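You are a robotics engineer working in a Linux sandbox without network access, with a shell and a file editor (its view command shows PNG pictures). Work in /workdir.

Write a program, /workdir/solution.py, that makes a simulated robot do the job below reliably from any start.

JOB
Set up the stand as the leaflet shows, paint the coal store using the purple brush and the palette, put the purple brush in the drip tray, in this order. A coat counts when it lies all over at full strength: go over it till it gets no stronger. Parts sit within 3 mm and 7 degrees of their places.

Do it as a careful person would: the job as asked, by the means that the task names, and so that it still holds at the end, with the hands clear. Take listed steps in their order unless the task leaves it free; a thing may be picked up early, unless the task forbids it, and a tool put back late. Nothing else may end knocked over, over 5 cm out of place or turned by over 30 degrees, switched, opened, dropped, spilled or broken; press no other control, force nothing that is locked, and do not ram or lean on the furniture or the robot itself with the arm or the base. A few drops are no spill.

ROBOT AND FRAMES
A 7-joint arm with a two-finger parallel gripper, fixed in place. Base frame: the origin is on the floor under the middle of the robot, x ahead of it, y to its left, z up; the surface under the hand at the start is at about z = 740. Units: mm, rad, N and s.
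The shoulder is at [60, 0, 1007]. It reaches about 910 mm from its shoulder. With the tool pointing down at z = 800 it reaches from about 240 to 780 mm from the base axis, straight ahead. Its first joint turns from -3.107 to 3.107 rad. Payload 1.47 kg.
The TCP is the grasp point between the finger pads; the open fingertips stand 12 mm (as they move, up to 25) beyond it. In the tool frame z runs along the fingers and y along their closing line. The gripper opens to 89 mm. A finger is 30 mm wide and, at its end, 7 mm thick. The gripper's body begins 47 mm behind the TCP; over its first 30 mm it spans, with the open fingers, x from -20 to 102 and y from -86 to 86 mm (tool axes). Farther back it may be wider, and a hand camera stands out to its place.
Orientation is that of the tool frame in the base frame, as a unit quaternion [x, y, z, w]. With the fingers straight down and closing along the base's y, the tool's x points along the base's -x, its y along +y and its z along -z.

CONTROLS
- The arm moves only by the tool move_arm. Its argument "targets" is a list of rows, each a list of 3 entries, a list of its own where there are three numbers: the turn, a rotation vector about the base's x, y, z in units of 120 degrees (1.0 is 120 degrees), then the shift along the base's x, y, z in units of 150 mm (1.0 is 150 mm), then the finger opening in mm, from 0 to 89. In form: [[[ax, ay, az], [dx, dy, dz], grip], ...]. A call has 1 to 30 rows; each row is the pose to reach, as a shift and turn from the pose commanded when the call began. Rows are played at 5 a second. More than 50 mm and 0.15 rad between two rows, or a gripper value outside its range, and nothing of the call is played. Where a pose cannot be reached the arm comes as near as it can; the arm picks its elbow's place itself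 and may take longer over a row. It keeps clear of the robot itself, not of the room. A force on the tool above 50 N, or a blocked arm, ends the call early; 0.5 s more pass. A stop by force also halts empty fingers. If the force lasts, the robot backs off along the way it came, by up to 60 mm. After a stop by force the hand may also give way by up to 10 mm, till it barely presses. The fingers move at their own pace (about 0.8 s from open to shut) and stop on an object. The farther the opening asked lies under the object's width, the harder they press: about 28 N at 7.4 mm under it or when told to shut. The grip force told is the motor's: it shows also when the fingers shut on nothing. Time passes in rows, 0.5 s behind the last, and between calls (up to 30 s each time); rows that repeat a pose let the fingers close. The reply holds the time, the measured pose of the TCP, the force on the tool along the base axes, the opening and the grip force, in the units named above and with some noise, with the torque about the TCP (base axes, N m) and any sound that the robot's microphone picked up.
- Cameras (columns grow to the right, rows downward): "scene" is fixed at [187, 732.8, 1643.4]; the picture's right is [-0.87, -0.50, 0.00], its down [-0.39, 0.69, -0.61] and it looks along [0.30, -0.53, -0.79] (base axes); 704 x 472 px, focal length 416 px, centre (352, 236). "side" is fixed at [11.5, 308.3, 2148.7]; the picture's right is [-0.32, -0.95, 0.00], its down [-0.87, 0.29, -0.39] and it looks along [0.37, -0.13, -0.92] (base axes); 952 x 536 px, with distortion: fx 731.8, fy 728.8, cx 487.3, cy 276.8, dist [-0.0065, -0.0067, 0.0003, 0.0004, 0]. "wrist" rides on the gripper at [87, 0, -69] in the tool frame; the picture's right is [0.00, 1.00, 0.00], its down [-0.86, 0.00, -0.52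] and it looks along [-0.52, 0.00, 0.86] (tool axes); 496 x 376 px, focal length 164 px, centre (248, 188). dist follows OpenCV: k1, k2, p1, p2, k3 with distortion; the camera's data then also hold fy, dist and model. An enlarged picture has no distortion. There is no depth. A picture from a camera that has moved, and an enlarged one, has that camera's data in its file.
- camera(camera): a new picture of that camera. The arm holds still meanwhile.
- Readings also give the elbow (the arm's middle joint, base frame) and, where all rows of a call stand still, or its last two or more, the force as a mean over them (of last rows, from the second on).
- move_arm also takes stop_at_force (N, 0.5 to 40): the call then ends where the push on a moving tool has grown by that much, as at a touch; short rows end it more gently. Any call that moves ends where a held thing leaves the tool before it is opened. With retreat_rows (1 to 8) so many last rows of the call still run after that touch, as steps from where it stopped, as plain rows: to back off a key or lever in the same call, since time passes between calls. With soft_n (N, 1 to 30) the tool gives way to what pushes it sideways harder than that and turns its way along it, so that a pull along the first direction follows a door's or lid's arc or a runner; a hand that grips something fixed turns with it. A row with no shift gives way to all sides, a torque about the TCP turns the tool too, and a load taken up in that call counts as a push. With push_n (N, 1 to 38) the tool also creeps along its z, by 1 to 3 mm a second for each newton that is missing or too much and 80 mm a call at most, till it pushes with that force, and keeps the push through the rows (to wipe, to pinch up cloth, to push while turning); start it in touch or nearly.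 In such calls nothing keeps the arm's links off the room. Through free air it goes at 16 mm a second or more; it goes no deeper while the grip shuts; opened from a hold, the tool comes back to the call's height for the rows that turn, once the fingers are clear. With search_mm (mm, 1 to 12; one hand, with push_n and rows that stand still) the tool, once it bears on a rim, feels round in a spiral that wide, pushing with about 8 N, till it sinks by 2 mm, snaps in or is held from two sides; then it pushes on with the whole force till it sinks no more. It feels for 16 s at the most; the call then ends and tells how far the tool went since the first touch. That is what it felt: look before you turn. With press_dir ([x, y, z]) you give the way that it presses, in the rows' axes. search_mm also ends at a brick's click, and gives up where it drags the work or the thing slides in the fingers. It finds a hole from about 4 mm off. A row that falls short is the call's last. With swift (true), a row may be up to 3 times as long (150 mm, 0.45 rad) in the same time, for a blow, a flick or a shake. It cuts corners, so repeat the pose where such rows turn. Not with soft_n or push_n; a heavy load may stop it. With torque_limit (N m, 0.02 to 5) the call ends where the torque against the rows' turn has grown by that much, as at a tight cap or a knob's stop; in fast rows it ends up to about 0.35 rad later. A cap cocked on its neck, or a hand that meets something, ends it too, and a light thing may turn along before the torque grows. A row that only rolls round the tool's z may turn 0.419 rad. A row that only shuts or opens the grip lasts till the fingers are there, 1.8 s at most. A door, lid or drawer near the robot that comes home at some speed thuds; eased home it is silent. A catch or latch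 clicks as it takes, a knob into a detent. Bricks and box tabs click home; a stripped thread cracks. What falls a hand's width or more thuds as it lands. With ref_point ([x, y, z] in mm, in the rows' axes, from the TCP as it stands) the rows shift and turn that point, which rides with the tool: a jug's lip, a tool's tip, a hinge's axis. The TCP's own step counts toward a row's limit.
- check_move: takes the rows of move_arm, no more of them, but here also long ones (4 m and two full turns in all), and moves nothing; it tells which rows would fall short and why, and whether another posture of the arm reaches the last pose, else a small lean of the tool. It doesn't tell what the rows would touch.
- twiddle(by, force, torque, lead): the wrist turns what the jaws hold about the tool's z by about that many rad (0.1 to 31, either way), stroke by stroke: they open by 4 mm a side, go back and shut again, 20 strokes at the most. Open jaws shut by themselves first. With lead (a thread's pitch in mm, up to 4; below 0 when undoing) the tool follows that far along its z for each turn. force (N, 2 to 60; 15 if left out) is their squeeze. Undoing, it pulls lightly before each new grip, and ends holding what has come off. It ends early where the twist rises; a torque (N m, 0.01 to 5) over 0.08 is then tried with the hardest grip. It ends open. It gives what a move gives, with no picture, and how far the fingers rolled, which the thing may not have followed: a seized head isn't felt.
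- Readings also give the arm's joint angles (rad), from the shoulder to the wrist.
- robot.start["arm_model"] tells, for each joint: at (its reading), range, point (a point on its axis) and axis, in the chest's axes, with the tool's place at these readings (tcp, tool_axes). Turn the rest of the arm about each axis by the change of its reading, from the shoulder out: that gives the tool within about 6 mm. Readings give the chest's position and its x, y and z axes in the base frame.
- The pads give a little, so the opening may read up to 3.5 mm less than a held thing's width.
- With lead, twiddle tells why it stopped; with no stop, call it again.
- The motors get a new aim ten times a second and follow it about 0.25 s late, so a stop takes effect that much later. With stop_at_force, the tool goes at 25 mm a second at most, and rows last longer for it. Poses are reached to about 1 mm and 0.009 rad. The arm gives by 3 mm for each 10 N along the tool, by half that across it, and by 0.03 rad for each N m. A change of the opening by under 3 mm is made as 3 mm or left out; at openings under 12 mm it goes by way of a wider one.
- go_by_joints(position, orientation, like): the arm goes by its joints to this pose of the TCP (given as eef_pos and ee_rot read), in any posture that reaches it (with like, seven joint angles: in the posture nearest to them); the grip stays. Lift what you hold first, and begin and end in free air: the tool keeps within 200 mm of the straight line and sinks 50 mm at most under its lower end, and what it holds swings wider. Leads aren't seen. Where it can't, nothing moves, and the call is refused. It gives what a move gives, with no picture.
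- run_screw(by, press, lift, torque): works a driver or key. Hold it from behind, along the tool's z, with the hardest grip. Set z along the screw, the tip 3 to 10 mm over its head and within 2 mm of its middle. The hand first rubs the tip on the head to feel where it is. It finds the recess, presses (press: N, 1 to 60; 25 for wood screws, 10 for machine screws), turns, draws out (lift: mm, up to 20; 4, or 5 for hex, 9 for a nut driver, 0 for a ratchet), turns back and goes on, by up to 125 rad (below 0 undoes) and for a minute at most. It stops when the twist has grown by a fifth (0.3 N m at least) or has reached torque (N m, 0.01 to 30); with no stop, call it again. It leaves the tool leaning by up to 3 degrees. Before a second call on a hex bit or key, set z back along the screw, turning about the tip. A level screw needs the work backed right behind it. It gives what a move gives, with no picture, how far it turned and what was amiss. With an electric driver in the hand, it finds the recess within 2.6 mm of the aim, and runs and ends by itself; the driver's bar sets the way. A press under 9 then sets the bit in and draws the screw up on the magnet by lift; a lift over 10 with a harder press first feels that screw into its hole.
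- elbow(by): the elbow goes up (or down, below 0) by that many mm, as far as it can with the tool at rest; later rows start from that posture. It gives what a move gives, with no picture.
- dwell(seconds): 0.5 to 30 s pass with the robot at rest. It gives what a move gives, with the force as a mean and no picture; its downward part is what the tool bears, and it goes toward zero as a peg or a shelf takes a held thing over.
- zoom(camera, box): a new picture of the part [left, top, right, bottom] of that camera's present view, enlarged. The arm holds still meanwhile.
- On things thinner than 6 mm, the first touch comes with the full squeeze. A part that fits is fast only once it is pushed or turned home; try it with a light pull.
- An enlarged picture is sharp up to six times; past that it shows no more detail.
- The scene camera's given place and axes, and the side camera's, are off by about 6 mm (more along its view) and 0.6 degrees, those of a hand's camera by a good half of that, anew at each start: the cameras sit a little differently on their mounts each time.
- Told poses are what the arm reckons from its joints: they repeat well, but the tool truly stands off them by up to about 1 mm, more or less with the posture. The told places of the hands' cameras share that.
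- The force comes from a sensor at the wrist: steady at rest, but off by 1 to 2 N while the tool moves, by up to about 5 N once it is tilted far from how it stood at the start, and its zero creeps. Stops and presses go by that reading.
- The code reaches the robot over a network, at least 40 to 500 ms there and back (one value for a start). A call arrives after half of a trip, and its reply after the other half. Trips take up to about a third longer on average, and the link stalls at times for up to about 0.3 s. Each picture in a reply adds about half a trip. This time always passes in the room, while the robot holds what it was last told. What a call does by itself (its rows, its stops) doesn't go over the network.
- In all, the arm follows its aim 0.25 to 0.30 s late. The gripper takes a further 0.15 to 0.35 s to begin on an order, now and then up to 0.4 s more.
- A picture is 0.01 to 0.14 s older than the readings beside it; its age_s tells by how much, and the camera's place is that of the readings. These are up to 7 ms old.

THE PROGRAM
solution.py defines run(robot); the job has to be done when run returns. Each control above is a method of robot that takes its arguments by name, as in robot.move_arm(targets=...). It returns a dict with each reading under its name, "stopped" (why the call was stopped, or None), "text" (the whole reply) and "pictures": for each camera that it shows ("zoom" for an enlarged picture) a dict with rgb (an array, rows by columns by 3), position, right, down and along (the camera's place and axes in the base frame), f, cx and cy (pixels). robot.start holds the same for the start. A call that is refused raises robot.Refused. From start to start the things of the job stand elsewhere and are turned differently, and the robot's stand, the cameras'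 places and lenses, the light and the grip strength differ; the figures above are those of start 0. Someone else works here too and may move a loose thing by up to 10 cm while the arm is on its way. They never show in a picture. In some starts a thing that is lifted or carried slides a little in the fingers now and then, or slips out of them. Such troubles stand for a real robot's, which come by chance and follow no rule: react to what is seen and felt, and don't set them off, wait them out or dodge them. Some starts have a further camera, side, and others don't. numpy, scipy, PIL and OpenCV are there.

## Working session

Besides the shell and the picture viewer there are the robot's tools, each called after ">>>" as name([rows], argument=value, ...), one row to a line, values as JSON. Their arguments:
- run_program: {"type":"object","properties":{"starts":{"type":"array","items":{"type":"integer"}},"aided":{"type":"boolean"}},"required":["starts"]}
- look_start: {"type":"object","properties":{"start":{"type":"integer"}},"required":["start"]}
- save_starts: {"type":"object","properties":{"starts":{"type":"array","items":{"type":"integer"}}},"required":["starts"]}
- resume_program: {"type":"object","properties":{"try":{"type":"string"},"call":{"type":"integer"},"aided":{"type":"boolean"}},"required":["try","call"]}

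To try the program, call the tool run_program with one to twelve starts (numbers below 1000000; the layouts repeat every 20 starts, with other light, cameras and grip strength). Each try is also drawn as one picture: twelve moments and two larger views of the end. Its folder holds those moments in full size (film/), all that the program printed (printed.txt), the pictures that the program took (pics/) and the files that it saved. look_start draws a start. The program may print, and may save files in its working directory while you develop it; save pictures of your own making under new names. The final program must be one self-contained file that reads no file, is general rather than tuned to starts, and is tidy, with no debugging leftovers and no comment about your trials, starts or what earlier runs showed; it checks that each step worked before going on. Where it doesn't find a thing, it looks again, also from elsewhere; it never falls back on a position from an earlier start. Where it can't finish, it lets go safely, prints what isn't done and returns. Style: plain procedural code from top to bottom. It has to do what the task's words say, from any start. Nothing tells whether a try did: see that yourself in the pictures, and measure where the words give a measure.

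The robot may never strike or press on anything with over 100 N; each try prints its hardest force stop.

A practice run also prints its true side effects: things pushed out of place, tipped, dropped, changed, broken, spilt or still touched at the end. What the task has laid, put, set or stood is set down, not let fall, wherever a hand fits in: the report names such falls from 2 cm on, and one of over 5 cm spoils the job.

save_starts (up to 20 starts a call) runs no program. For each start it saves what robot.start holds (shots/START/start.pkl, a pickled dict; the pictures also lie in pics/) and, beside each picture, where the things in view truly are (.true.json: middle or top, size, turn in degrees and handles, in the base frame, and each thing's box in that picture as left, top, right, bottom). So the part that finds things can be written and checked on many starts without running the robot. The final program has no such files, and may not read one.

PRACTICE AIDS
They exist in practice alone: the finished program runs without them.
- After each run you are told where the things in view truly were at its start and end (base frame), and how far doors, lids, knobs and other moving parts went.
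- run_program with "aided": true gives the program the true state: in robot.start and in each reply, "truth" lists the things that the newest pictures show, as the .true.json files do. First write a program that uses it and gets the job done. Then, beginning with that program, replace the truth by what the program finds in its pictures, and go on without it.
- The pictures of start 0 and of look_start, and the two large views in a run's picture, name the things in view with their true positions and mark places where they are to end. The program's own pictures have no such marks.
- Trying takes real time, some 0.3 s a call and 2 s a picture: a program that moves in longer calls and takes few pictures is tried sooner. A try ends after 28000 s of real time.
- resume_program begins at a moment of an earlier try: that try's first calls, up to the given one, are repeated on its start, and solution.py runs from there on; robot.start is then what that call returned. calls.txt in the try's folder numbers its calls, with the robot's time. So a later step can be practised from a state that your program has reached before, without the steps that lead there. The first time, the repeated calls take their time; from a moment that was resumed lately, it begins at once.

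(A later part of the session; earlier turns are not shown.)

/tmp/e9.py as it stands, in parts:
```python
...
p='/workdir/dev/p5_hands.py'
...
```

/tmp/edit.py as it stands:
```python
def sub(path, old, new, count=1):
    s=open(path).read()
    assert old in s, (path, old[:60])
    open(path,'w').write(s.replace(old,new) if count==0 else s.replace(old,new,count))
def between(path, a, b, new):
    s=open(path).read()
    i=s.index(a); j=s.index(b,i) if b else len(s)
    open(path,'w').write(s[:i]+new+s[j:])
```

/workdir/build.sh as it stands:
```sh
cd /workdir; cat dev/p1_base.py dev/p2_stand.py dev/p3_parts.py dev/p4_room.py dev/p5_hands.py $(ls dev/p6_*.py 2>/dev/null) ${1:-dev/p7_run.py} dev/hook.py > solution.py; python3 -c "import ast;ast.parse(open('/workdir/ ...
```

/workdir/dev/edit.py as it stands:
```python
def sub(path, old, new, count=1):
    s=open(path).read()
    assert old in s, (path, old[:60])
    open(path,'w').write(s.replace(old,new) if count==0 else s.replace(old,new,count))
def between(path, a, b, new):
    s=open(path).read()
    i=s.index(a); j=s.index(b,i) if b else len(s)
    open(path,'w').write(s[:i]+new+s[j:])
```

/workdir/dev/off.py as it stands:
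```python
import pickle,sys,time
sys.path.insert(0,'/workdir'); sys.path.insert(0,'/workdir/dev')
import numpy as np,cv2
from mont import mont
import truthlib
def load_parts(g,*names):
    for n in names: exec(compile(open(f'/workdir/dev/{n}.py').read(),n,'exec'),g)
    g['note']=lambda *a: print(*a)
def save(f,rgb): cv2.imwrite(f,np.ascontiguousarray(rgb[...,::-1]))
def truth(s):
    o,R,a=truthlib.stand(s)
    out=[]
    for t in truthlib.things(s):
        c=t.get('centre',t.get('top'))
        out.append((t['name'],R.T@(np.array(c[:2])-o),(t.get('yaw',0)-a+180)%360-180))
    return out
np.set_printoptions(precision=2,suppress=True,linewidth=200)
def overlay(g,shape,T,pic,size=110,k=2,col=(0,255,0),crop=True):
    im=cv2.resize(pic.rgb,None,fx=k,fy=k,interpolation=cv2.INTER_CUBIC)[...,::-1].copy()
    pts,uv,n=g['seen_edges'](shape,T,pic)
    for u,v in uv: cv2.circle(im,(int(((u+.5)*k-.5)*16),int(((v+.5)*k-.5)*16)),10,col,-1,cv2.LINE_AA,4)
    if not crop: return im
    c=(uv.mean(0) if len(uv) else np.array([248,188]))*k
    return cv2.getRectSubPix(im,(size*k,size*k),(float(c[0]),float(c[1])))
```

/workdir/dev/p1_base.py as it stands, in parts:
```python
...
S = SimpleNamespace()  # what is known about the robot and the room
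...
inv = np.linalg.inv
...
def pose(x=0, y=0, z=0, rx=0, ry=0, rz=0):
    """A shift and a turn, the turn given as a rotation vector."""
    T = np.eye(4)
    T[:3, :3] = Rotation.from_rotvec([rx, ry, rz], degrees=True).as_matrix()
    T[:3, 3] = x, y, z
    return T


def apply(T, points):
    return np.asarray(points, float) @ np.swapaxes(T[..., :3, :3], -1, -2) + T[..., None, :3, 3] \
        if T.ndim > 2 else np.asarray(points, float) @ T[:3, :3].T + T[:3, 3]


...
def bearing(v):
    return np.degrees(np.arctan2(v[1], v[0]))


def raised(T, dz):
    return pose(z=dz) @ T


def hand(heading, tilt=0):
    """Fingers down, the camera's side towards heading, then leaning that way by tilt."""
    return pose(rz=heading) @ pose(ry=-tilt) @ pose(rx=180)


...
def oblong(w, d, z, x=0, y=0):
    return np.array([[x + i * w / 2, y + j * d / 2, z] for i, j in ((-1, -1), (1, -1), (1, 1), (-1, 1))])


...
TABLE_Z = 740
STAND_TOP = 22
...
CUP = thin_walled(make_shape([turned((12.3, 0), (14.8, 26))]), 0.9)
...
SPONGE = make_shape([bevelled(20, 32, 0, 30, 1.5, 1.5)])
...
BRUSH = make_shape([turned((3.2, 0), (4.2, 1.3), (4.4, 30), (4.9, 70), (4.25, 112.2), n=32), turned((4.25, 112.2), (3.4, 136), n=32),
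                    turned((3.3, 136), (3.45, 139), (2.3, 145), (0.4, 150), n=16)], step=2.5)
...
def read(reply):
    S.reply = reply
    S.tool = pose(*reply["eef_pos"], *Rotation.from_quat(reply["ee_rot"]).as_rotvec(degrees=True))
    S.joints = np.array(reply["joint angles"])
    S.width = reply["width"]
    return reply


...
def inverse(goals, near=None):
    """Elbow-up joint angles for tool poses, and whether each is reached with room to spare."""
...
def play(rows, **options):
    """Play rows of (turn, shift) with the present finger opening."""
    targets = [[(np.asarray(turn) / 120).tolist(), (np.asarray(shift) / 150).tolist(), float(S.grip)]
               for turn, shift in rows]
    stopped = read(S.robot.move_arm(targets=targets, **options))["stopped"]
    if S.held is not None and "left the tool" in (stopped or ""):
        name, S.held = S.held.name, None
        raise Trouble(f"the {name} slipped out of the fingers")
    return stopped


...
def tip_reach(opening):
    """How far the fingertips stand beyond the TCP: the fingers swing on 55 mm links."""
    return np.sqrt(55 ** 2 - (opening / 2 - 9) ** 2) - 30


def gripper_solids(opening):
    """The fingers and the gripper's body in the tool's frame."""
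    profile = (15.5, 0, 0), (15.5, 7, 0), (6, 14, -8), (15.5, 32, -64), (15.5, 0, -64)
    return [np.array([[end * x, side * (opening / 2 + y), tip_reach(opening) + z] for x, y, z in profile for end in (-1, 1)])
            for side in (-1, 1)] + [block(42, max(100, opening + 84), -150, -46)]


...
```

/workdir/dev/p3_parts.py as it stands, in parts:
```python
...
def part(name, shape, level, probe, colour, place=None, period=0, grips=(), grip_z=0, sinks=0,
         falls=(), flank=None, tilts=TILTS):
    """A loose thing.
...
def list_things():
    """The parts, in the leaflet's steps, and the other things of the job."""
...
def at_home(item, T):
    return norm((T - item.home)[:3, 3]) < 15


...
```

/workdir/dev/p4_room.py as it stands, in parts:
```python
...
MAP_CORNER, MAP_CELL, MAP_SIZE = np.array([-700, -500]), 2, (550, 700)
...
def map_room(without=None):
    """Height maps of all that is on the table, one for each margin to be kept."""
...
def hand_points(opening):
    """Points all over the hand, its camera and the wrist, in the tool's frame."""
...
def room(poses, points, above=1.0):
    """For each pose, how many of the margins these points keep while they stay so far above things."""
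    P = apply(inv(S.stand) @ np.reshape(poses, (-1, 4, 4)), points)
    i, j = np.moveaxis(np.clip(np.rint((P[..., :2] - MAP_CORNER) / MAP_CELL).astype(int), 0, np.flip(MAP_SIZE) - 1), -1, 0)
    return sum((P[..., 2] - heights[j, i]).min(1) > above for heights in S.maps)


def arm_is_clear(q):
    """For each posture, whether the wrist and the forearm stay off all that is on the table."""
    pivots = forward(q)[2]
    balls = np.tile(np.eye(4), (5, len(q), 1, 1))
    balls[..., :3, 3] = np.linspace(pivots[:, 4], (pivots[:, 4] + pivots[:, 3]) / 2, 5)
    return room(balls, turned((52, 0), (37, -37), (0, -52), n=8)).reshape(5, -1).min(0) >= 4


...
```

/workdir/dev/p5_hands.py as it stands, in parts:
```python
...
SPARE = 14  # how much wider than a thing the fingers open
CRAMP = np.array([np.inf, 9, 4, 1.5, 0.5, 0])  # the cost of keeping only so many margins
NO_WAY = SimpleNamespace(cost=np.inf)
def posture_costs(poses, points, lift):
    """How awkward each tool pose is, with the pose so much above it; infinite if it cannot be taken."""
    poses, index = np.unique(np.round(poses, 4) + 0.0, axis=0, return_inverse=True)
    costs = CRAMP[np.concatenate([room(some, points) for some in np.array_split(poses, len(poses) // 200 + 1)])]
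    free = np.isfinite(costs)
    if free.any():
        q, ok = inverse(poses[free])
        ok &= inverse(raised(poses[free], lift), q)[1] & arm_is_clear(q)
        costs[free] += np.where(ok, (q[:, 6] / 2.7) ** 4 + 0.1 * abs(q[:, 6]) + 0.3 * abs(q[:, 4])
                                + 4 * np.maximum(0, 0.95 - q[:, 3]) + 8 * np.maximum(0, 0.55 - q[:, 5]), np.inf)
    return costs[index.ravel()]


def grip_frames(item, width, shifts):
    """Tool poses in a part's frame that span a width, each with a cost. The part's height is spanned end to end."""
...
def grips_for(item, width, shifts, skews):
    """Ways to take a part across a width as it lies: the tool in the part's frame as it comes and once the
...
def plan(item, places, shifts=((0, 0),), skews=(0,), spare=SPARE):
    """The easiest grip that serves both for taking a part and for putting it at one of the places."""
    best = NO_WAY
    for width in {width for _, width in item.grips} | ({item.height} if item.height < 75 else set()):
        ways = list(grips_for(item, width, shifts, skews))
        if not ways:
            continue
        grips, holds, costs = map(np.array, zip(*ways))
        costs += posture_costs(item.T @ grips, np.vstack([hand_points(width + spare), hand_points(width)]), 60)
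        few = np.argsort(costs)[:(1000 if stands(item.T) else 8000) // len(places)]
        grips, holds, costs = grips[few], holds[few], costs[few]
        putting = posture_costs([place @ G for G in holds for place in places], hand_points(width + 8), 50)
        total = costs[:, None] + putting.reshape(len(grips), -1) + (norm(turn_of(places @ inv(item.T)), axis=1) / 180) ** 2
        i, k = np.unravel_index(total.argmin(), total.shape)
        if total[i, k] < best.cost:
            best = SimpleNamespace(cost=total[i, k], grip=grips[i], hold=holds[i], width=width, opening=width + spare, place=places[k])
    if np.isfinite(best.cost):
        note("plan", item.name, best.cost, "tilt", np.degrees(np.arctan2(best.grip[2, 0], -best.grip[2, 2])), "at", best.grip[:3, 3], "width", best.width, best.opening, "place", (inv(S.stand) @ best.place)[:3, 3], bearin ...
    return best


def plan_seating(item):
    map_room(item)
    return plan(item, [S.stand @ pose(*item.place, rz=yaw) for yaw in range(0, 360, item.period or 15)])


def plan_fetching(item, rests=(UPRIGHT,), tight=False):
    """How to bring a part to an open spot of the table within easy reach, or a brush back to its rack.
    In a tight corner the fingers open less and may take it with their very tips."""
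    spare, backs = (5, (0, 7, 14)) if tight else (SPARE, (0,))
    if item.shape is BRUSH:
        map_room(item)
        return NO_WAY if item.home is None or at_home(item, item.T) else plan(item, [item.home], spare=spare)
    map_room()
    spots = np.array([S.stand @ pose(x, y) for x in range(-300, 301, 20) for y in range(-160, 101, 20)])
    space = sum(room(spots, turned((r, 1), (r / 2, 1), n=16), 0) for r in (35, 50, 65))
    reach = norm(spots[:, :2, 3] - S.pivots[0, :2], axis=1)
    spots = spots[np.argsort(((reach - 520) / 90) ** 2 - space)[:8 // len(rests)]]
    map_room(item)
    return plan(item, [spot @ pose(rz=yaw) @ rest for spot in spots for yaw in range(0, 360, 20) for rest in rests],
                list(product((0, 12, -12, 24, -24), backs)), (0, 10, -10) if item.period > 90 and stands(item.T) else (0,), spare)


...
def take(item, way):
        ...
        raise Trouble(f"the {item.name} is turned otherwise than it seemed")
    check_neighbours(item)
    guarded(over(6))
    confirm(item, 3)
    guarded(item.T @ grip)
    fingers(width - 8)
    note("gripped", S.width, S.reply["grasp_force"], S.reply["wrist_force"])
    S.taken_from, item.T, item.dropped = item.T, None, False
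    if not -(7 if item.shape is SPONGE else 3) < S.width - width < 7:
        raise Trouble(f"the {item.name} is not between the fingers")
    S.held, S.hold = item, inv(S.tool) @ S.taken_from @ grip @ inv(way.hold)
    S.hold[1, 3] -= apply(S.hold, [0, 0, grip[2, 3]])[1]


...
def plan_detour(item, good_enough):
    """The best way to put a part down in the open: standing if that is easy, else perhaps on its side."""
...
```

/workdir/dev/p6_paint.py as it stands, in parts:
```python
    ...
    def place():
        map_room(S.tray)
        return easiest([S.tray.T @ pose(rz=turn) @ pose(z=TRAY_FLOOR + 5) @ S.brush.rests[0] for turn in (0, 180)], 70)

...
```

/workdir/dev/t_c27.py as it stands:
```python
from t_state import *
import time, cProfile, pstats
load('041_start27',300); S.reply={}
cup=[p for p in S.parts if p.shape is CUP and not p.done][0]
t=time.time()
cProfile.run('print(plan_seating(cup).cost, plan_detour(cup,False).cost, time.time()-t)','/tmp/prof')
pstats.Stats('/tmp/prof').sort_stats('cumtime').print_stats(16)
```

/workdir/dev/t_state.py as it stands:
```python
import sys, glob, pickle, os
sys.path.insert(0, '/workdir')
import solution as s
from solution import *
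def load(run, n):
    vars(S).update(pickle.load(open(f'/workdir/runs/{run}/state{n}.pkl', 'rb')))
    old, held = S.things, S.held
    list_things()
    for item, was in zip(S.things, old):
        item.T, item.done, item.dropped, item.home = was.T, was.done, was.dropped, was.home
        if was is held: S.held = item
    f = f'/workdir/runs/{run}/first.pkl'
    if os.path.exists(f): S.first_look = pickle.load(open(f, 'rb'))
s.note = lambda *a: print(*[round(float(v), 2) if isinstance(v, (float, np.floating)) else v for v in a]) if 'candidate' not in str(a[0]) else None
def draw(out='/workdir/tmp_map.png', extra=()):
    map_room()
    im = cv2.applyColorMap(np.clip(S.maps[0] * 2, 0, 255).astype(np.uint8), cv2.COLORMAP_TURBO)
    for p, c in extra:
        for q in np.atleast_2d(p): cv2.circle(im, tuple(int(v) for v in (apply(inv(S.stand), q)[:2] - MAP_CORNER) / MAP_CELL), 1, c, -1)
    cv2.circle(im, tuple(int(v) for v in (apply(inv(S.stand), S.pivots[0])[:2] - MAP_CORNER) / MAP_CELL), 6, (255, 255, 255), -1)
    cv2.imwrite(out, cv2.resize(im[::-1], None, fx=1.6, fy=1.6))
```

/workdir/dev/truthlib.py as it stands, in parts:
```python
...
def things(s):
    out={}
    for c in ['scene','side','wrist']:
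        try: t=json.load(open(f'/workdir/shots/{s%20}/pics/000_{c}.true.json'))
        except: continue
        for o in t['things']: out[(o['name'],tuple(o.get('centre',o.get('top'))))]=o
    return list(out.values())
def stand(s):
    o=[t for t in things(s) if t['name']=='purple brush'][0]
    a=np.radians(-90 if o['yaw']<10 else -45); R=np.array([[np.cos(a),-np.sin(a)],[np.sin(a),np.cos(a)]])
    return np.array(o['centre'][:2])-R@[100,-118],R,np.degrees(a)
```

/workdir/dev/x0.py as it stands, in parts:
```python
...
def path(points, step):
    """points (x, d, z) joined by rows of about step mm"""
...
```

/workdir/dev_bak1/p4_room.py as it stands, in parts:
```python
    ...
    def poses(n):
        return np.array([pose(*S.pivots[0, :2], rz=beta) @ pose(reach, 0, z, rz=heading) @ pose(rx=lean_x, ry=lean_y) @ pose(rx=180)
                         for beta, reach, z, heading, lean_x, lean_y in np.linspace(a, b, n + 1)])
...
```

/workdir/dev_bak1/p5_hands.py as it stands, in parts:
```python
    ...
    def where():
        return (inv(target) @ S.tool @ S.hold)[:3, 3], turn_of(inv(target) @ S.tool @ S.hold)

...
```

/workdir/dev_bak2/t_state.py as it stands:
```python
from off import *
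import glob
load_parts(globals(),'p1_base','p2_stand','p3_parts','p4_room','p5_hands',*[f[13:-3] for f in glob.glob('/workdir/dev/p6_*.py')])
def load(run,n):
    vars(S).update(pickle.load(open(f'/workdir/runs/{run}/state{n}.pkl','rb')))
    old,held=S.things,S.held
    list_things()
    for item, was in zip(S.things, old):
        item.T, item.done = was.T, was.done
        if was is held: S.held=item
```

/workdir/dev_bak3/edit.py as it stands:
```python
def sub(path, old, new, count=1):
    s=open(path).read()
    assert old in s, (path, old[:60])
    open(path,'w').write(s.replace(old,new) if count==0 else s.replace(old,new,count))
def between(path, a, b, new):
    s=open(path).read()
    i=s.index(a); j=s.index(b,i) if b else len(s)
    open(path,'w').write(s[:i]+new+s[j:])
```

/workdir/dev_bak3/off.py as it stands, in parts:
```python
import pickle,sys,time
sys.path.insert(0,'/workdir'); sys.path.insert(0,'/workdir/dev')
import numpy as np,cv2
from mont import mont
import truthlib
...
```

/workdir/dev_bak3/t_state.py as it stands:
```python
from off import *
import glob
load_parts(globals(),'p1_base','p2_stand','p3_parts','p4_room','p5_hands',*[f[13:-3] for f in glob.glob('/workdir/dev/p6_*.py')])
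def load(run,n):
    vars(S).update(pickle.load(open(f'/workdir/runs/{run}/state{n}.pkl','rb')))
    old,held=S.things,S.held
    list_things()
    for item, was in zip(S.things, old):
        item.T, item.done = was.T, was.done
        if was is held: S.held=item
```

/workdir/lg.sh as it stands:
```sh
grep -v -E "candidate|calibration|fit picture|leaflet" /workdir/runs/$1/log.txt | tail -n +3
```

```bash
cd /workdir && python3 - <<'EOF'
import sys; sys.path.insert(0,'dev')
from edit import *
sub('dev/p5_hands.py','''    costs = CRAMP[np.concatenate([room(some, points) for some in np.array_split(poses, len(poses) // 200 + 1)])]
    free = np.isfinite(costs)
''','''    costs = np.zeros(len(poses))
    for some_points in (points[::40], points):
        free = np.flatnonzero(np.isfinite(costs))
        for some in np.array_split(free, len(free) // 40 + 1):
            costs[some] = CRAMP[room(poses[some], some_points)]
    free = np.isfinite(costs)
''')
between('dev/p4_room.py','''    P = apply(inv(S.stand) @ np.reshape(poses''','''

def arm_is_clear''','''    x, y, z = (inv(S.stand) @ np.reshape(poses, (-1, 4, 4)))[:, :3].swapaxes(0, 1) @ np.c_[points, np.ones(len(points))].T
    i, j = (((v - low) / MAP_CELL + 0.5).astype(int).clip(0, n - 1) for v, low, n in zip((x, y), MAP_CORNER, MAP_SIZE[::-1]))
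    cells = j * MAP_SIZE[1] + i
    return sum((z - heights.take(cells)).min(1) > above for heights in S.maps)
''')
EOF
sh build.sh; cd dev; python3 t_c27.py | cut -c1-150 | head -22; python3 - <<'EOF'
from t_state import *
print(len(hand_points(30)))
EOF
```

```text
inf inf 16.42011070251465
Mon Dec 28 00:03:18 2026    /tmp/prof

         2642168 function calls (2642156 primitive calls) in 16.420 seconds

   Ordered by: cumulative time
   List reduced from 228 to 16 due to restriction <16>

   ncalls  tottime  percall  cumtime  percall filename:lineno(function)
        1    0.000    0.000   16.420   16.420 {built-in method builtins.exec}
        1    0.000    0.000   16.420   16.420 <string>:1(<module>)
        1    0.000    0.000   15.567   15.567 /workdir/solution.py:1259(plan_detour)
        4    0.009    0.002   15.567    3.892 /workdir/solution.py:1068(plan_fetching)
        5    0.110    0.022   15.094    3.019 /workdir/solution.py:1042(plan)
       20    0.047    0.002    9.106    0.455 /workdir/solution.py:990(posture_costs)
       14    0.568    0.041    6.145    0.439 /workdir/solution.py:177(inverse)
     6488    0.812    0.000    5.353    0.001 /workdir/solution.py:1023(grips_for)
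    26578    0.258    0.000    2.988    0.000 /workdir/solution.py:1007(grip_frames)
   203169    2.124    0.000    2.750    0.000 /workdir/solution.py:30(pose)
     2087    0.412    0.000    2.709    0.001 /workdir/solution.py:889(room)
      346    0.547    0.002    2.555    0.007 /workdir/solution.py:43(turn_of)
      350    1.795    0.005    2.000    0.006 /workdir/solution.py:165(forward)
4100
```

```bash
cd /workdir/dev; cat > t_c27b.py <<'EOF'
from t_state import *
load('041_start27',300); S.reply={}
cup=[p for p in S.parts if p.shape is CUP and not p.done][0]
map_room(cup)
for spare,backs in ((14,(0,)),(5,(0,7,14))):
  for width in (29,26):
    ways=list(grips_for(cup,width,list(product((0,12,-12,24,-24),backs)),(0,)))
    if not ways: print(width,'none'); continue
    g,h,c=map(np.array,zip(*ways))
    P=cup.T@g; pts=np.vstack([hand_points(width+spare),hand_points(width)])
    r=room(P,pts); pc=posture_costs(P,pts,60)
    print(spare,width,len(P),(r>0).sum(),np.isfinite(pc).sum())
    for i in np.flatnonzero(r>0)[:8]: print('  ',r[i],pc[i].round(1),(inv(S.stand)@P[i])[:3,2:].T.round(2).tolist())
# best clearance
g,h,c=map(np.array,zip(*grips_for(cup,29,list(product((0,12,-12,24,-24),(0,7,14))),(0,))))
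P=cup.T@g; pts=hand_points(34)
for dz in (2,4,6,8): print(dz,(room(raised(P,dz),pts)>0).sum())
print(sorted({round(float(np.degrees(np.arccos(-p[2,2])))) for p in P}))
EOF
python3 t_c27b.py
```

```text
14 29 54 0 0
14 26 730 0 0
5 29 150 0 0
5 26 2222 0 0
2 0
4 0
6 1
8 2
[19, 29, 35, 40, 50, 55, 70]
```

```bash
cd /workdir && cp -r dev dev_bak4 && python3 - <<'EOF'
import sys; sys.path.insert(0,'dev')
from edit import *
between('dev/p5_hands.py','def grip_frames(','def plan_seating(','''def grip_frames(item, width, stances):
    """Tool poses in a part's frame that span a width, and their costs. The part's height is spanned end to end.

    A stance is the hand's tilt against the part, and its shifts across and along the part.
    """
    rim = item.sinks if item.place and item.place[2] < STAND_TOP else 0
    tips = oblong(31, width, tip_reach(width))
    tilt, shift, along = np.transpose(stances)
    G = np.array([pose(x, 0, z) @ hand(0, lean) for lean, x, z in stances])
    cost = abs(tilt) / 25 * (item.shape is not BRUSH) + np.hypot(shift, along) / 8
    sideways = G.copy()
    sideways[:, 2, 3] += np.maximum(item.grip_z, rim + 2 + along - apply(G, tips)[..., 2].min(1))
    for heading, across in item.grips:
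        if width == across:
            eaves = 3 if item is S.store else 0.5  # they give a poor hold
            yield pose(rz=heading) @ sideways, cost + eaves * (width != item.grips[0][1])
        elif width == item.height:
            for side in (90, -90):
                yield pose(z=width / 2, rz=heading) @ pose(rx=side) @ G[abs(tilt) <= 45], cost[abs(tilt) <= 45] + 2


def grips_for(item, width, stances, skews):
    """Ways to take a part across a width as it lies: the tool in the part's frame as it comes and once the
    fingers have pushed the part square to them, and a cost."""
    floor = max(apply(item.T, item.shape.corners)[:, 2].min() - 4.5, TABLE_Z + 1.2)
    tips, E = oblong(31, width, tip_reach(width)), item.shape.edges
    for frames, costs in grip_frames(item, width, stances):
        tools = item.T @ frames
        possible = (abs(tools[:, 2, 1]) < 0.25) & (tools[:, 2, 2] < -0.25)
        for tool, cost in zip(tools[possible], costs[possible]):
            up = [0, 0, 1] - tool[2, 1] * tool[:3, 1]
            tool[:3, 3] += up * max(0, floor - apply(tool, tips)[:, 2].min()) / up[2]
            G = inv(item.T) @ tool
            x, y, z = apply(inv(G), E[:, :3]).T
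            facing = abs(E[:, 6:12].reshape(-1, 2, 3) @ G[:3, 1]).max(1) > 0.98
            touched = (abs(x) < 13) & (abs(y) > width / 2 - np.where(facing, 2.5, 0.6))
            overlap = tip_reach(width) - max(z[touched & (side * y > 0)].min(initial=99) for side in (-1, 1))
            pinch = apply(G, tips).mean(0)
            for skew in skews if overlap > 3 and z[abs(x) < 22].min() > -40 else ():
                yield pose(*pinch, rz=skew) @ pose(*-pinch) @ G, G, cost + 20 / overlap + abs(skew) / 2


def plan(item, places, stances=None, skews=(0,), spare=SPARE):
    """The easiest grip that serves both for taking a part and for putting it at one of the places."""
    best, places = NO_WAY, np.array(places)
    for width in {width for _, width in item.grips} | ({item.height} if item.height < 75 else set()):
        ways = list(grips_for(item, width, stances or [(tilt, 0, 0) for tilt in item.tilts], skews))
        if not ways:
            continue
        grips, holds, costs = map(np.array, zip(*ways))
        costs += posture_costs(item.T @ grips, np.vstack([hand_points(width + spare), hand_points(width)]), 60)
        corners = np.vstack(gripper_solids(width) + [CAMERA_BODY])
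        costs[apply(np.unique(places[:, None, 2].round(2), axis=0) ...)] = np.inf
''')
EOF
cp dev_bak4/p5_hands.py dev/p5_hands.py; grep -n "def plan(" -A22 dev/p5_hands.py | head -5
```

```text
61:def plan(item, places, shifts=((0, 0),), skews=(0,), spare=SPARE):
62-    """The easiest grip that serves both for taking a part and for putting it at one of the places."""
63-    best = NO_WAY
64-    for width in {width for _, width in item.grips} | ({item.height} if item.height < 75 else set()):
65-        ways = list(grips_for(item, width, shifts, skews))
```

```bash
cd /workdir && python3 - <<'EOF'
import sys; sys.path.insert(0,'dev')
from edit import *
between('dev/p5_hands.py','def grip_frames(','''        few = np.argsort''','''def grip_frames(item, width, stances):
    """Tool poses in a part's frame that span a width, and their costs. The part's height is spanned end to end.

    A stance is the hand's tilt against the part, and its shifts across and along the part.
    """
    rim = item.sinks if item.place and item.place[2] < STAND_TOP else 0
    tips = oblong(31, width, tip_reach(width))
    tilt, shift, along = np.transpose(stances)
    G = np.array([pose(x, 0, z) @ hand(0, lean) for lean, x, z in stances])
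    cost = abs(tilt) / 25 * (item.shape is not BRUSH) + np.hypot(shift, along) / 8
    sideways = G.copy()
    sideways[:, 2, 3] += np.maximum(item.grip_z, rim + 2 + along - apply(G, tips)[..., 2].min(1))
    for heading, across in item.grips:
        if width == across:
            lengthwise = 3 if item is S.store else 0.5  # the store's eaves give a poor hold
            yield pose(rz=heading) @ sideways, cost + lengthwise * (width != item.grips[0][1])
        elif width == item.height:
            for side in (90, -90):
                yield pose(z=width / 2, rz=heading) @ pose(rx=side) @ G[abs(tilt) <= 45], cost[abs(tilt) <= 45] + 2


def grips_for(item, width, stances, skews):
    """Ways to take a part across a width as it lies: the tool in the part's frame as it comes and once the
    fingers have pushed the part square to them, and a cost."""
    floor = max(apply(item.T, item.shape.corners)[:, 2].min() - 4.5, TABLE_Z + 1.2)
    tips, E = oblong(31, width, tip_reach(width)), item.shape.edges
    for frames, costs in grip_frames(item, width, stances):
        tools = item.T @ frames
        possible = (abs(tools[:, 2, 1]) < 0.25) & (tools[:, 2, 2] < -0.25)
        for tool, cost in zip(tools[possible], costs[possible]):
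            up = [0, 0, 1] - tool[2, 1] * tool[:3, 1]
            tool[:3, 3] += up * max(0, floor - apply(tool, tips)[:, 2].min()) / up[2]
            G = inv(item.T) @ tool
            x, y, z = apply(inv(G), E[:, :3]).T
            facing = abs(E[:, 6:12].reshape(-1, 2, 3) @ G[:3, 1]).max(1) > 0.98
            touched = (abs(x) < 13) & (abs(y) > width / 2 - np.where(facing, 2.5, 0.6))
            overlap = tip_reach(width) - max(z[touched & (side * y > 0)].min(initial=99) for side in (-1, 1))
            pinch = apply(G, tips).mean(0)
            for skew in skews if overlap > 3 and z[abs(x) < 22].min() > -43 else ():
                yield pose(*pinch, rz=skew) @ pose(*-pinch) @ G, G, cost + 20 / overlap + abs(skew) / 2


def plan(item, places, stances=None, skews=(0,), spare=SPARE):
    """The easiest grip that serves both for taking a part and for putting it at one of the places."""
    best, places = NO_WAY, np.array(places)
    for width in {width for _, width in item.grips} | ({item.height} if item.height < 75 else set()):
        ways = [(grip, hold, cost) for grip, hold, cost in grips_for(item, width, stances or [(tilt, 0, 0) for tilt in item.tilts], skews)
                if (places[:, 2] @ hold @ [0, 0, -150, 1]).max() > TABLE_Z + 60]  # the wrist's height at the place
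        if not ways:
            continue
        grips, holds, costs = map(np.array, zip(*ways))
        costs += posture_costs(item.T @ grips, np.vstack([hand_points(width + spare), hand_points(width)]), 60)
        if np.isinf(costs).all():
            continue
''')
sub('dev/p5_hands.py','''    In a tight corner the fingers open less and may take it with their very tips."""
    spare, backs = (5, (0, 7, 14)) if tight else (SPARE, (0,))
    if item.shape is BRUSH:
        map_room(item)
        return NO_WAY if item.home is None or at_home(item, item.T) else plan(item, [item.home], spare=spare)
''','''    In a tight corner the fingers open less and may take it anywhere, even with a corner of their tips."""
    spare, stances = SPARE, list(product(item.tilts, (0, 12, -12, 24, -24), [0]))
    if tight:
        spare, stances = 5, stances + list(np.random.default_rng(0).uniform(-1, 1, (4000, 3)) * [140, 35, 35])
    if item.shape is BRUSH:
        map_room(item)
        return NO_WAY if item.home is None or at_home(item, item.T) else plan(item, [item.home], stances, spare=spare)
''')
sub('dev/p5_hands.py','''                list(product((0, 12, -12, 24, -24), backs)), (0, 10, -10)''','''                stances, (0, 10, -10)''')
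EOF
sh build.sh; cd dev; python3 t_c27.py | cut -c1-150 | head -24
```

```text
inf inf 20.939240217208862
Mon Dec 28 00:05:41 2026    /tmp/prof

         6676846 function calls (6676832 primitive calls) in 20.939 seconds

   Ordered by: cumulative time
   List reduced from 180 to 16 due to restriction <16>

   ncalls  tottime  percall  cumtime  percall filename:lineno(function)
        1    0.000    0.000   20.939   20.939 {built-in method builtins.exec}
        1    0.000    0.000   20.939   20.939 <string>:1(<module>)
        1    0.001    0.001   20.570   20.570 /workdir/solution.py:1271(plan_detour)
        4    0.012    0.003   20.569    5.142 /workdir/solution.py:1078(plan_fetching)
        5    0.452    0.090   19.522    3.904 /workdir/solution.py:1049(plan)
    42522    5.865    0.000   17.907    0.000 /workdir/solution.py:1028(grips_for)
   398386    2.684    0.000    2.684    0.000 {method 'reduce' of 'numpy.ufunc' objects}
   154152    1.964    0.000    2.545    0.000 /workdir/solution.py:30(pose)
   104594    0.087    0.000    2.148    0.000 {method 'max' of 'numpy.ndarray' objects}
   184989    1.669    0.000    1.727    0.000 /workdir/solution.py:38(apply)
   123746    0.139    0.000    1.450    0.000 {built-in method builtins.max}
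        9    0.355    0.039    1.344    0.149 /workdir/solution.py:846(map_room)
   184614    0.913    0.000    1.312    0.000 /workdir/solution.py:1043(<genexpr>)
```

```bash
cd /workdir/dev; cat > t_c27b.py <<'EOF'
from t_state import *
load('041_start27',300); S.reply={}
cup=[p for p in S.parts if p.shape is CUP and not p.done][0]
map_room(cup)
st=list(np.random.default_rng(0).uniform(-1, 1, (6000, 3)) * [140, 35, 35])
for width in (29,26):
    g,h,c=map(np.array,zip(*grips_for(cup,width,st,(0,))))
    P=cup.T@g; pts=np.vstack([hand_points(width+5),hand_points(width)])
    print(width,len(P),[(dz,int(sum((room(raised(p,dz),pts)>0).sum() for p in np.array_split(P,100)))) for dz in (0,1,2,4,6)])
    S.maps0=S.maps
    Q=apply(inv(S.stand)@P,pts)
    i, j = np.moveaxis(np.rint((Q[..., :2] - MAP_CORNER) / MAP_CELL).astype(int),-1,0)
    gap=Q[...,2]-S.maps[0][j,i]
    for k in np.argsort(-gap.min(1))[:5]:
        print('  ',gap[k].min().round(1),Q[k,gap[k].argmin()].round(),pts[gap[k].argmin()].round(),c[k].round(1),(inv(S.stand)@P[k])[:3,2:].T.round(1).tolist())
print(S.maps[0][(np.arange(-70,-126,-2)+500)//2][:,(np.arange(-130,-60,2)+700)//2].astype(int))
EOF
python3 t_c27b.py
```

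```text
29 3061 [(0, 0), (1, 2), (2, 5), (4, 7), (6, 18)]
   0.7 [-112.  -78.   23.] [-6. 14. 25.] 11.2 [[0.0, 0.6, -0.8], [-99.6, -98.1, 39.4]]
   0.6 [ -76. -105.   20.] [-16.  24.  13.] 11.6 [[0.0, 0.6, -0.8], [-99.6, -98.7, 39.7]]
   -0.0 [-112.  -79.   22.] [  4. -14.  25.] 12.6 [[0.1, 0.6, -0.8], [-99.5, -97.9, 39.1]]
   -0.1 [ -82. -105.   19.] [-16.  18.  10.] 9.6 [[0.1, 0.7, -0.7], [-99.7, -100.1, 37.1]]
   -0.6 [-112.  -78.   21.] [  0. -14.  25.] 11.5 [[0.1, 0.7, -0.7], [-99.5, -97.3, 38.6]]
26 26894 [(0, 0), (1, 0), (2, 0), (4, 63), (6, 237)]Traceback (most recent call last):
  File "/workdir/dev/t_c27b.py", line 11, in <module>
    Q=apply(inv(S.stand)@P,pts)
  File "/workdir/solution.py", line 39, in apply
    return np.asarray(points, float) @ np.swapaxes(T[..., :3, :3], -1, -2) + T[..., None, :3, 3] \
           ~~~~~~~~~~~~~~~~~~~~~~~~~~^~~~~~~~~~~~~~~~~~~~~~~~~~~~~~~~~~~~~
numpy._core._exceptions._ArrayMemoryError: Unable to allocate 4.93 GiB for an array with shape (26894, 8196, 3) and data type float64
```

```bash
cd /workdir && python3 - <<'EOF'
import sys; sys.path.insert(0,'dev')
from edit import *
sub('dev/p5_hands.py','.max(1) > 0.98','.max(1) > 0.92')
sub('dev/p5_hands.py','if overlap > 3 and','if overlap > 2.5 and')
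sub('dev/p5_hands.py','if not -(7 if item.shape is SPONGE else 3) < S.width - width < 7:','if not -(7 if item.shape is SPONGE else 5) < S.width - width < 7:')
sub('dev/p5_hands.py','(4000, 3)','(5000, 3)')
sub('dev/p5_hands.py','''G[abs(tilt) <= 45], cost[abs(tilt) <= 45] + 2''','''G[abs(tilt) <= 45][:300], cost[abs(tilt) <= 45][:300] + 2''')
EOF
sh build.sh; cd dev; python3 t_c27.py | cut -c1-150 | head -8
```

```text
inf inf 10.170197010040283
Mon Dec 28 00:07:46 2026    /tmp/prof

         3100934 function calls (3100920 primitive calls) in 10.170 seconds

   Ordered by: cumulative time
   List reduced from 230 to 16 due to restriction <16>
```

```bash
cd /workdir/dev; cat > t_c27b.py <<'EOF'
from t_state import *
load('041_start27',300); S.reply={}
cup=[p for p in S.parts if p.shape is CUP and not p.done][0]
map_room(cup)
st=list(np.random.default_rng(0).uniform(-1, 1, (5000, 3)) * [140, 35, 35])
for width in (29,):
    g,h,c=map(np.array,zip(*grips_for(cup,width,st,(0,))))
    P=cup.T@g; pts=np.vstack([hand_points(width+5),hand_points(width)])
    r=np.concatenate([room(p,pts) for p in np.array_split(P,100)])
    pc=posture_costs(P,pts,60)
    print(width,len(P),(r>0).sum(),np.isfinite(pc).sum())
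    for k in np.flatnonzero(r>0):
        q,ok=inverse(P[k]); print('  ',r[k],c[k].round(1),pc[k],(inv(S.stand)@P[k])[:3,[0,2,3]].T.round(1).tolist(),q.round(2),ok,arm_is_clear(q))
EOF
python3 t_c27b.py
```

```text
29 2687 4 0
   1 13.4 inf [[-0.1, -0.8, 0.6], [-0.0, -0.6, -0.8], [-99.0, -91.7, 42.4]] [[ 0.66  0.59  0.24  1.82 -0.02  1.37 -2.85]] [False] [ True]
   1 12.9 inf [[0.1, 0.9, 0.5], [0.0, 0.5, -0.9], [-99.5, -97.3, 42.7]] [[ 0.76  0.14  0.05  2.53 -2.22  0.12  2.31]] [False] [ True]
   1 12.6 inf [[0.1, 0.8, 0.6], [0.0, 0.6, -0.8], [-99.4, -95.7, 42.6]] [[ 0.77  0.13  0.1   2.54 -2.4   0.16  2.6 ]] [False] [ True]
   1 9.1 inf [[0.1, 0.8, 0.7], [0.1, 0.6, -0.8], [-99.5, -97.8, 40.6]] [[ 0.8   0.1   0.12  2.61 -2.4   0.31  2.8 ]] [False] [ True]
```

```bash
cd /workdir/dev; cat > t_feas.py <<'EOF'
from t_state import *
import time,re
s.note=lambda *a:None
seed=int(sys.argv[1]); rng=np.random.default_rng(seed)
states=sorted(glob.glob('/workdir/runs/041_*/state*.pkl'))
out=[]; t0=time.time()
while time.time()-t0<float(sys.argv[2]):
    f=states[rng.integers(len(states))]; run=f.split('/')[3]; n=int(re.search(r'state(\d+)',f).group(1))
    vars(S).update(pickle.load(open(f,'rb'))); old=S.things; list_things()
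    for item,was in zip(S.things,old): item.T,item.done,item.dropped,item.home=was.T,was.done,was.dropped,was.home
    if S.held is not None or any(i.T is None or i.dropped for i in S.things): continue
    S.reply={}
    left=next(([i for i in st if not i.done] for st in S.steps if any(not i.done for i in st)),[S.brush])
    item=left[rng.integers(len(left))]; map_room(item)
    c=np.array(item.place[:2]) if item.place else np.array([20,-80])
    for _ in range(200):
        xy=c+rng.normal(0,50,2); rest=item.rests[rng.integers(len(item.rests))]
        on=abs(xy[0])<152 and abs(xy[1])<78
        T=S.stand@pose(*xy,22*on,rz=rng.uniform(0,360))@rest
        if room(T,item.shape.edges[:,:3],-0.5)[0]>0: break
    else: continue
    item.T,item.dropped=T,True
    t=time.time()
    a=(plan_painting if item is S.brush else plan_seating)(item).cost
    b=plan_detour(item,a<14).cost if a>=6 else -1
    print(run,n,item.name,xy.round(),'tilt',round(np.degrees(np.arccos(T[2,2].clip(-1,1)))),'yaw',round(bearing((inv(S.stand)@T)[:,2])),'%.1f %.1f'%(a,b),'%.0fs'%(time.time()-t),'FAIL'*bool(np.isinf(a) and np.isinf(b)),flush=True)
    out.append((run,n,S.things.index(item) if False else [i is item for i in S.things].index(True),T,a,b))
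pickle.dump(out,open(f'/tmp/feas{seed}.pkl','wb'))
EOF
(OMP_NUM_THREADS=1 python3 t_feas.py 1 500 > /tmp/f1.txt & OMP_NUM_THREADS=1 python3 t_feas.py 2 500 > /tmp/f2.txt; wait); cat /tmp/f1.txt /tmp/f2.txt | wc -l; grep -h FAIL /tmp/f1.txt /tmp/f2.txt
```

```text
102
041_start24 54 cream pot [71. 67.] tilt 180 yaw 112 inf inf 35s FAIL
041_start26 75 red pot [  3. 126.] tilt 180 yaw 131 inf inf 31s FAIL
041_start20 209 thimble cup [-210.  -15.] tilt 180 yaw -91 inf inf 22s FAIL
041_start22 75 grey pot [51. 54.] tilt 180 yaw 131 inf inf 32s FAIL
041_start29 314 red brush [123.  47.] tilt 90 yaw 110 inf inf 18s FAIL
041_start25 393 red brush [134.  -8.] tilt 90 yaw -18 inf inf 18s FAIL
041_start23 345 red brush [176.  52.] tilt 90 yaw 91 inf inf 15s FAIL
041_start23 412 purple brush [-19.  20.] tilt 90 yaw -173 inf inf 8s FAIL
041_start26 604 purple brush [  -9. -139.] tilt 90 yaw 37 inf inf 11s FAIL
041_start29 359 purple brush [  75. -143.] tilt 90 yaw 172 inf inf 8s FAIL
041_start21 74 cream pot [ 41. -38.] tilt 180 yaw 75 inf inf 35s FAIL
041_start29 54 red pot [-45.  68.] tilt 180 yaw -81 inf inf 34s FAIL
041_start29 378 purple brush [ 67. -96.] tilt 90 yaw 175 inf inf 8s FAIL
041_start25 370 red brush [177.  86.] tilt 90 yaw -35 inf inf 17s FAIL
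041_start29 359 purple brush [  34. -100.] tilt 90 yaw 178 inf inf 8s FAIL
041_start28 365 red brush [97. 23.] tilt 90 yaw -2 inf inf 16s FAIL
```

```bash
cd /workdir; for f in runs/0[2-4]*/log.txt; do case $f in *026_*|*027_*|*028_*|*029_*|*030_*|*031_*|*032_*) continue;; esac; grep -H "slipped" $f; done | sed 's/runs.//; s/.log.txt//; s/TROUBLE the//; s/slipped out of the fingers//' | tr '\n' ';'; echo; grep -c "gripped" runs/04[1]*/log.txt | tr '\n' ' '; grep -h "moved \[" runs/041*/log.txt | awk '{gsub(/[\[\]]/," "); if ($3*$3+$4*$4+$5*$5>6) print}' | wc -l; cat /tmp/f1.txt /tmp/f2.txt | grep brush | cut -c5-
```

```text
024_start15:[106.6]  brown pot ;024_start18:[494.2]  cradle ;024_start5:[388.9]  palette ;024_start5:[468.0]  beaker ;025_start1:[496.5]  cradle ;025_start15:[141.0]  red pot ;025_start16:[397.0]  palette ;025_start2:[498.6]  beaker ;025_start7:[328.8]  thimble cup ;034_start1:[203.7]  grey pot ;035_start5:[530.5]  palette ;037_start10:[445.4]  beaker ;037_start11:[256.2]  red pot ;037_start7:[699.3]  coal store ;038_start7:[795.6]  coal store ;039_start15:[535.1]  cradle ;041_start26:[406.4]  thimble cup ;041_start26:[841.6]  coal store ;041_start27:[329.0]  thimble cup ;041_start28:[569.0]  cradle ;
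runs/041_start20/log.txt:15 runs/041_start21/log.txt:16 runs/041_start22/log.txt:15 runs/041_start23/log.txt:17 runs/041_start24/log.txt:15 runs/041_start25/log.txt:18 runs/041_start26/log.txt:19 runs/041_start27/log.txt:10 runs/041_start28/log.txt:16 runs/041_start29/log.txt:15 7
start29 314 red brush [123.  47.] tilt 90 yaw 110 inf inf 18s FAIL
start25 393 red brush [134.  -8.] tilt 90 yaw -18 inf inf 18s FAIL
start23 345 red brush [176.  52.] tilt 90 yaw 91 inf inf 15s FAIL
start23 412 purple brush [-19.  20.] tilt 90 yaw -173 inf inf 8s FAIL
start28 365 red brush [128. -48.] tilt 90 yaw -85 inf 11.5 20s 
start26 604 purple brush [  -9. -139.] tilt 90 yaw 37 inf inf 11s FAIL
start29 359 purple brush [  75. -143.] tilt 90 yaw 172 inf inf 8s FAIL
start22 310 red brush [122.   4.] tilt 90 yaw -118 inf 16.1 20s 
start29 378 purple brush [ 67. -96.] tilt 90 yaw 175 inf inf 8s FAIL
start25 370 red brush [130. -41.] tilt 90 yaw -133 inf 11.2 19s 
start21 335 red brush [132. -25.] tilt 90 yaw 141 inf 12.0 21s 
start25 370 red brush [177.  86.] tilt 90 yaw -35 inf inf 17s FAIL
start22 310 red brush [197.  38.] tilt 90 yaw 59 6.1 6.9 1s 
start21 335 red brush [142. -37.] tilt 90 yaw -109 inf 11.5 20s 
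start29 359 purple brush [  34. -100.] tilt 90 yaw 178 inf inf 8s FAIL
start23 412 purple brush [ -49. -148.] tilt 90 yaw -128 inf 17.5 11s 
start21 404 purple brush [ 90. -75.] tilt 90 yaw -91 inf 15.0 10s 
start25 393 red brush [ 284. -115.] tilt 90 yaw -83 6.1 6.6 1s 
start22 310 red brush [143.  44.] tilt 90 yaw 121 inf 12.6 21s 
start28 365 red brush [97. 23.] tilt 90 yaw -2 inf inf 16s FAIL
start22 332 red brush [122. -30.] tilt 90 yaw 49 inf 15.1 20s 
start24 408 purple brush [ -23. -163.] tilt 90 yaw -60 inf 13.0 10s 
start28 365 red brush [132. -65.] tilt 90 yaw -144 inf 11.2 21s 
```

```bash
cd /workdir; python3 - <<'EOF'
import glob,re
for f in sorted(glob.glob('runs/0[2-4]*/log.txt')):
    if 26<=int(f[5:8])<=32: continue
    L=open(f).read().split('\n'); k=0; tg=0; slides=[]
    name=''
    for i,l in enumerate(L):
        m=re.match(r'\[([\d.]+)\] (.*)',l)
        if not m: continue
        t=float(m.group(1)); x=m.group(2)
        if x.startswith('confirm'): name=re.match(r'confirm ([a-z ]+)',x).group(1)
        if x.startswith('gripped'): k+=1; tg=t
        if 'slipped' in x: slides.append(f'OUT {name}#{k} +{t-tg:.0f}s')
        mm=re.search(r'moved \[([^\]]*)\]',x) or re.search(r'hold [\d.]+ \[[^\]]*\] \[([^\]]*)\]',x)
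        if mm:
            d=sum(float(v)**2 for v in mm.group(1).split())**.5
            if d>2.8: slides.append(f'{name}#{k} {d:.0f}mm')
    if slides: print(f[5:-8],k,'; '.join(slides))
EOF
```

```text
024_start1 15 palette #8 4mm; coal store #14 7mm; coal store #15 4mm
024_start15 8 OUT brown pot #1 +2s
024_start18 15 OUT cradle #12 +2s
024_start5 12 OUT palette #10 +2s; OUT beaker #12 +3s
025_start1 13 OUT cradle #12 +4s
025_start15 13 OUT red pot #2 +3s; sponge #6 4mm; sponge #6 4mm
025_start16 16 cream pot #3 5mm; OUT palette #8 +2s; purple brush #16 4mm
025_start18 13 beaker #10 4mm
025_start2 12 OUT beaker #9 +3s
025_start7 6 OUT thimble cup #6 +8s
025_start9 11 red pot #2 3mm; palette #8 3mm
034_start1 18 OUT grey pot #4 +3s; cradle #12 7mm
035_start2 19 cradle #11 5mm
035_start4 15 sponge #5 6mm
035_start5 19 OUT palette #9 +3s; purple brush #19 3mm
035_start7 20 coal store #12 21mm
037_start10 16 red pot #2 15mm; OUT beaker #9 +2s
037_start11 18 OUT red pot #4 +4s; purple brush #18 3mm
037_start13 17 red pot #2 9mm; cradle #11 6mm
037_start2 15 grey pot #4 5mm
037_start7 12 OUT coal store #12 +4s
038_start7 5 OUT coal store #1 +7s
039_start13 16 red brush #13 4mm
039_start15 18 OUT cradle #12 +3s
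039_start17 15 brown pot #1 12mm; grey pot #4 13mm
039_start18 16 thimble cup #7 7mm
041_start26 19 OUT thimble cup #6 +48s; OUT coal store #15 +4s
041_start27 10 grey pot #4 14mm; sponge #5 3mm; OUT thimble cup #7 +6s
041_start28 16 palette #8 4mm; OUT cradle #11 +2s; purple brush #16 3mm; purple brush #16 5mm
```

```bash
cd /workdir; sh lg.sh 041_start26 | awk -F'[][]' '$2>350 && $2<470' | cut -c1-190 | grep -v neighbour
```

```text
[350.7] travel 8 rows, height 337.2 joints [ 0.16  0.24 -0.01  2.12  0.01  0.78  0.4 ] planned [ 0.15  0.24 -0.    2.12 -0.    0.78  0.41]
[350.7] confirm thimble cup 0.68 [-0.05 -0.81 -0.15] [ 0.  0. -0.]
[354.4] confirm thimble cup 0.81 [-0.1  -0.75 -0.17] [ 0.  0. -0.]
[358.5] gripped 29.4 27.3 [-0.3, 0.1, 0.2]
[364.1] travel 19 rows, height 95.1 joints [ 0.51  0.27  0.35  2.13 -0.13  0.76  0.15] planned [0.85 0.26 0.   2.13 0.01 0.75 0.05]
[364.1] hold [0.75 0.72 0.78 0.79 0.3  0.67 0.39] 0
[364.1]    moved [-2.26  0.38  1.25] [-0.08  0.19 -0.  ] 29.4
[364.1] stand here 0.99 [ 0.03 -0.28 -0.92]
[366.9]   free [-0.3, 0.1, -0.3] None
[369.5]   pressed 2.6 [-0.9, -0.7, 2.7] [-0.75, -0.48, 2.02] None
[372.1]   pressed 0.0 [-0.7, -0.6, 2.7] [-0.74, -0.66, 2.73] None
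[372.1] seating [0. 0. 0.] [0.38 0.33 6.99] [-0.13 -0.4  -0.15]
[374.3] travel 7 rows, height 102.1 joints [ 0.51  0.28  0.35  2.12 -0.13  0.77  0.15] planned [0.85 0.26 0.   2.12 0.01 0.76 0.05]
[374.3] hold [0.89 0.76 0.75 0.78 0.38 0.73 0.65] 0
[374.3]    moved [ 0.06  0.05 -0.14] [-0.02  0.02 -0.  ] 29.4
[374.3] stand here 0.96 [-0.2  -0.31 -0.88]
[377.0]   free [-0.2, 0.0, -0.1] None
[379.6]   pressed 3.1 [0.5, 0.2, 2.3] [-0.32, -0.17, 2.18] None
[382.3]   pressed 0.0 [0.0, 0.0, 2.9] [0.11, 0.11, 2.87] None
[382.3] seating [0. 0. 0.] [0.44 0.32 6.9 ] [ 0.03  0.05 -0.02]
[384.5] travel 7 rows, height 101.9 joints [ 0.51  0.28  0.35  2.12 -0.13  0.77  0.15] planned [0.85 0.26 0.   2.12 0.01 0.76 0.05]
[384.5] hold [0.84 0.71 0.72 0.78 0.39 0.7  0.69] 0
[384.5]    moved [ 0.09  0.01 -0.1 ] [-0.    0.02 -0.  ] 29.4
[384.5] stand here 0.98 [-0.25 -0.34 -0.82]
[387.1]   free [-0.1, 0.0, -0.3] None
[389.8]   pressed 3.0 [-0.6, -0.2, 2.4] [-0.58, -0.23, 2.04] None
[392.4]   pressed 0.0 [-0.3, 0.1, 2.5] [-0.42, 0.03, 2.41] None
[392.4] seating [1.6 0.  0. ] [ 2.22 -0.06  7.04] [ 0.04  0.03 -0.01]
[394.6] travel 7 rows, height 102.0 joints [ 0.51  0.28  0.35  2.12 -0.13  0.76  0.15] planned [0.85 0.26 0.   2.12 0.01 0.76 0.05]
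[394.6] hold [0.87 0.73 0.74 0.75 0.36 0.71 0.7 ] 0
[394.6]    moved [ 0.06  0.   -0.11] [-0.    0.02 -0.  ] 29.4
[394.6] stand here 0.95 [-0.2  -0.25 -0.94]
[397.2]   free [-0.3, 0.1, -0.3] None
[399.9]   pressed 2.6 [-0.7, -0.7, 2.2] [-0.64, -0.47, 2.08] None
[402.5]   pressed 0.0 [-0.4, -0.1, 2.5] [-0.37, -0.23, 2.71] None
[402.5] seating [0.8  1.39 0.  ] [1.21 1.1  7.26] [ 0.05  0.01 -0.03]
[404.7] travel 7 rows, height 102.0 joints [ 0.51  0.28  0.36  2.12 -0.13  0.77  0.15] planned [0.85 0.26 0.   2.12 0.01 0.76 0.05]
[404.7] hold [0.82 0.72 0.72 0.69 0.35 0.7  0.57] 0
[404.7]    moved [ 0.08  0.02 -0.02] [-0.    0.03 -0.  ] 29.4
[404.7] stand here 0.95 [-0.25 -0.27 -1.02]
[406.4] TROUBLE the thimble cup slipped out of the fingers
[406.4]       AT thimble cup [-133.56    5.19   34.35] tilt 85 hand [-127.5    -8.82   74.65]
[414.4] CHECKPOINT 255 2
[439.4] plan thimble cup 3.61 tilt -15.0 at [ 0.    0.   37.89] width 29 43 place [-126.  -56.   14.] 15.0
[439.4] plan thimble cup 3.61 tilt -15.0 at [ 0.    0.   37.89] width 29 43 place [-126.  -56.   14.] 15.0
```

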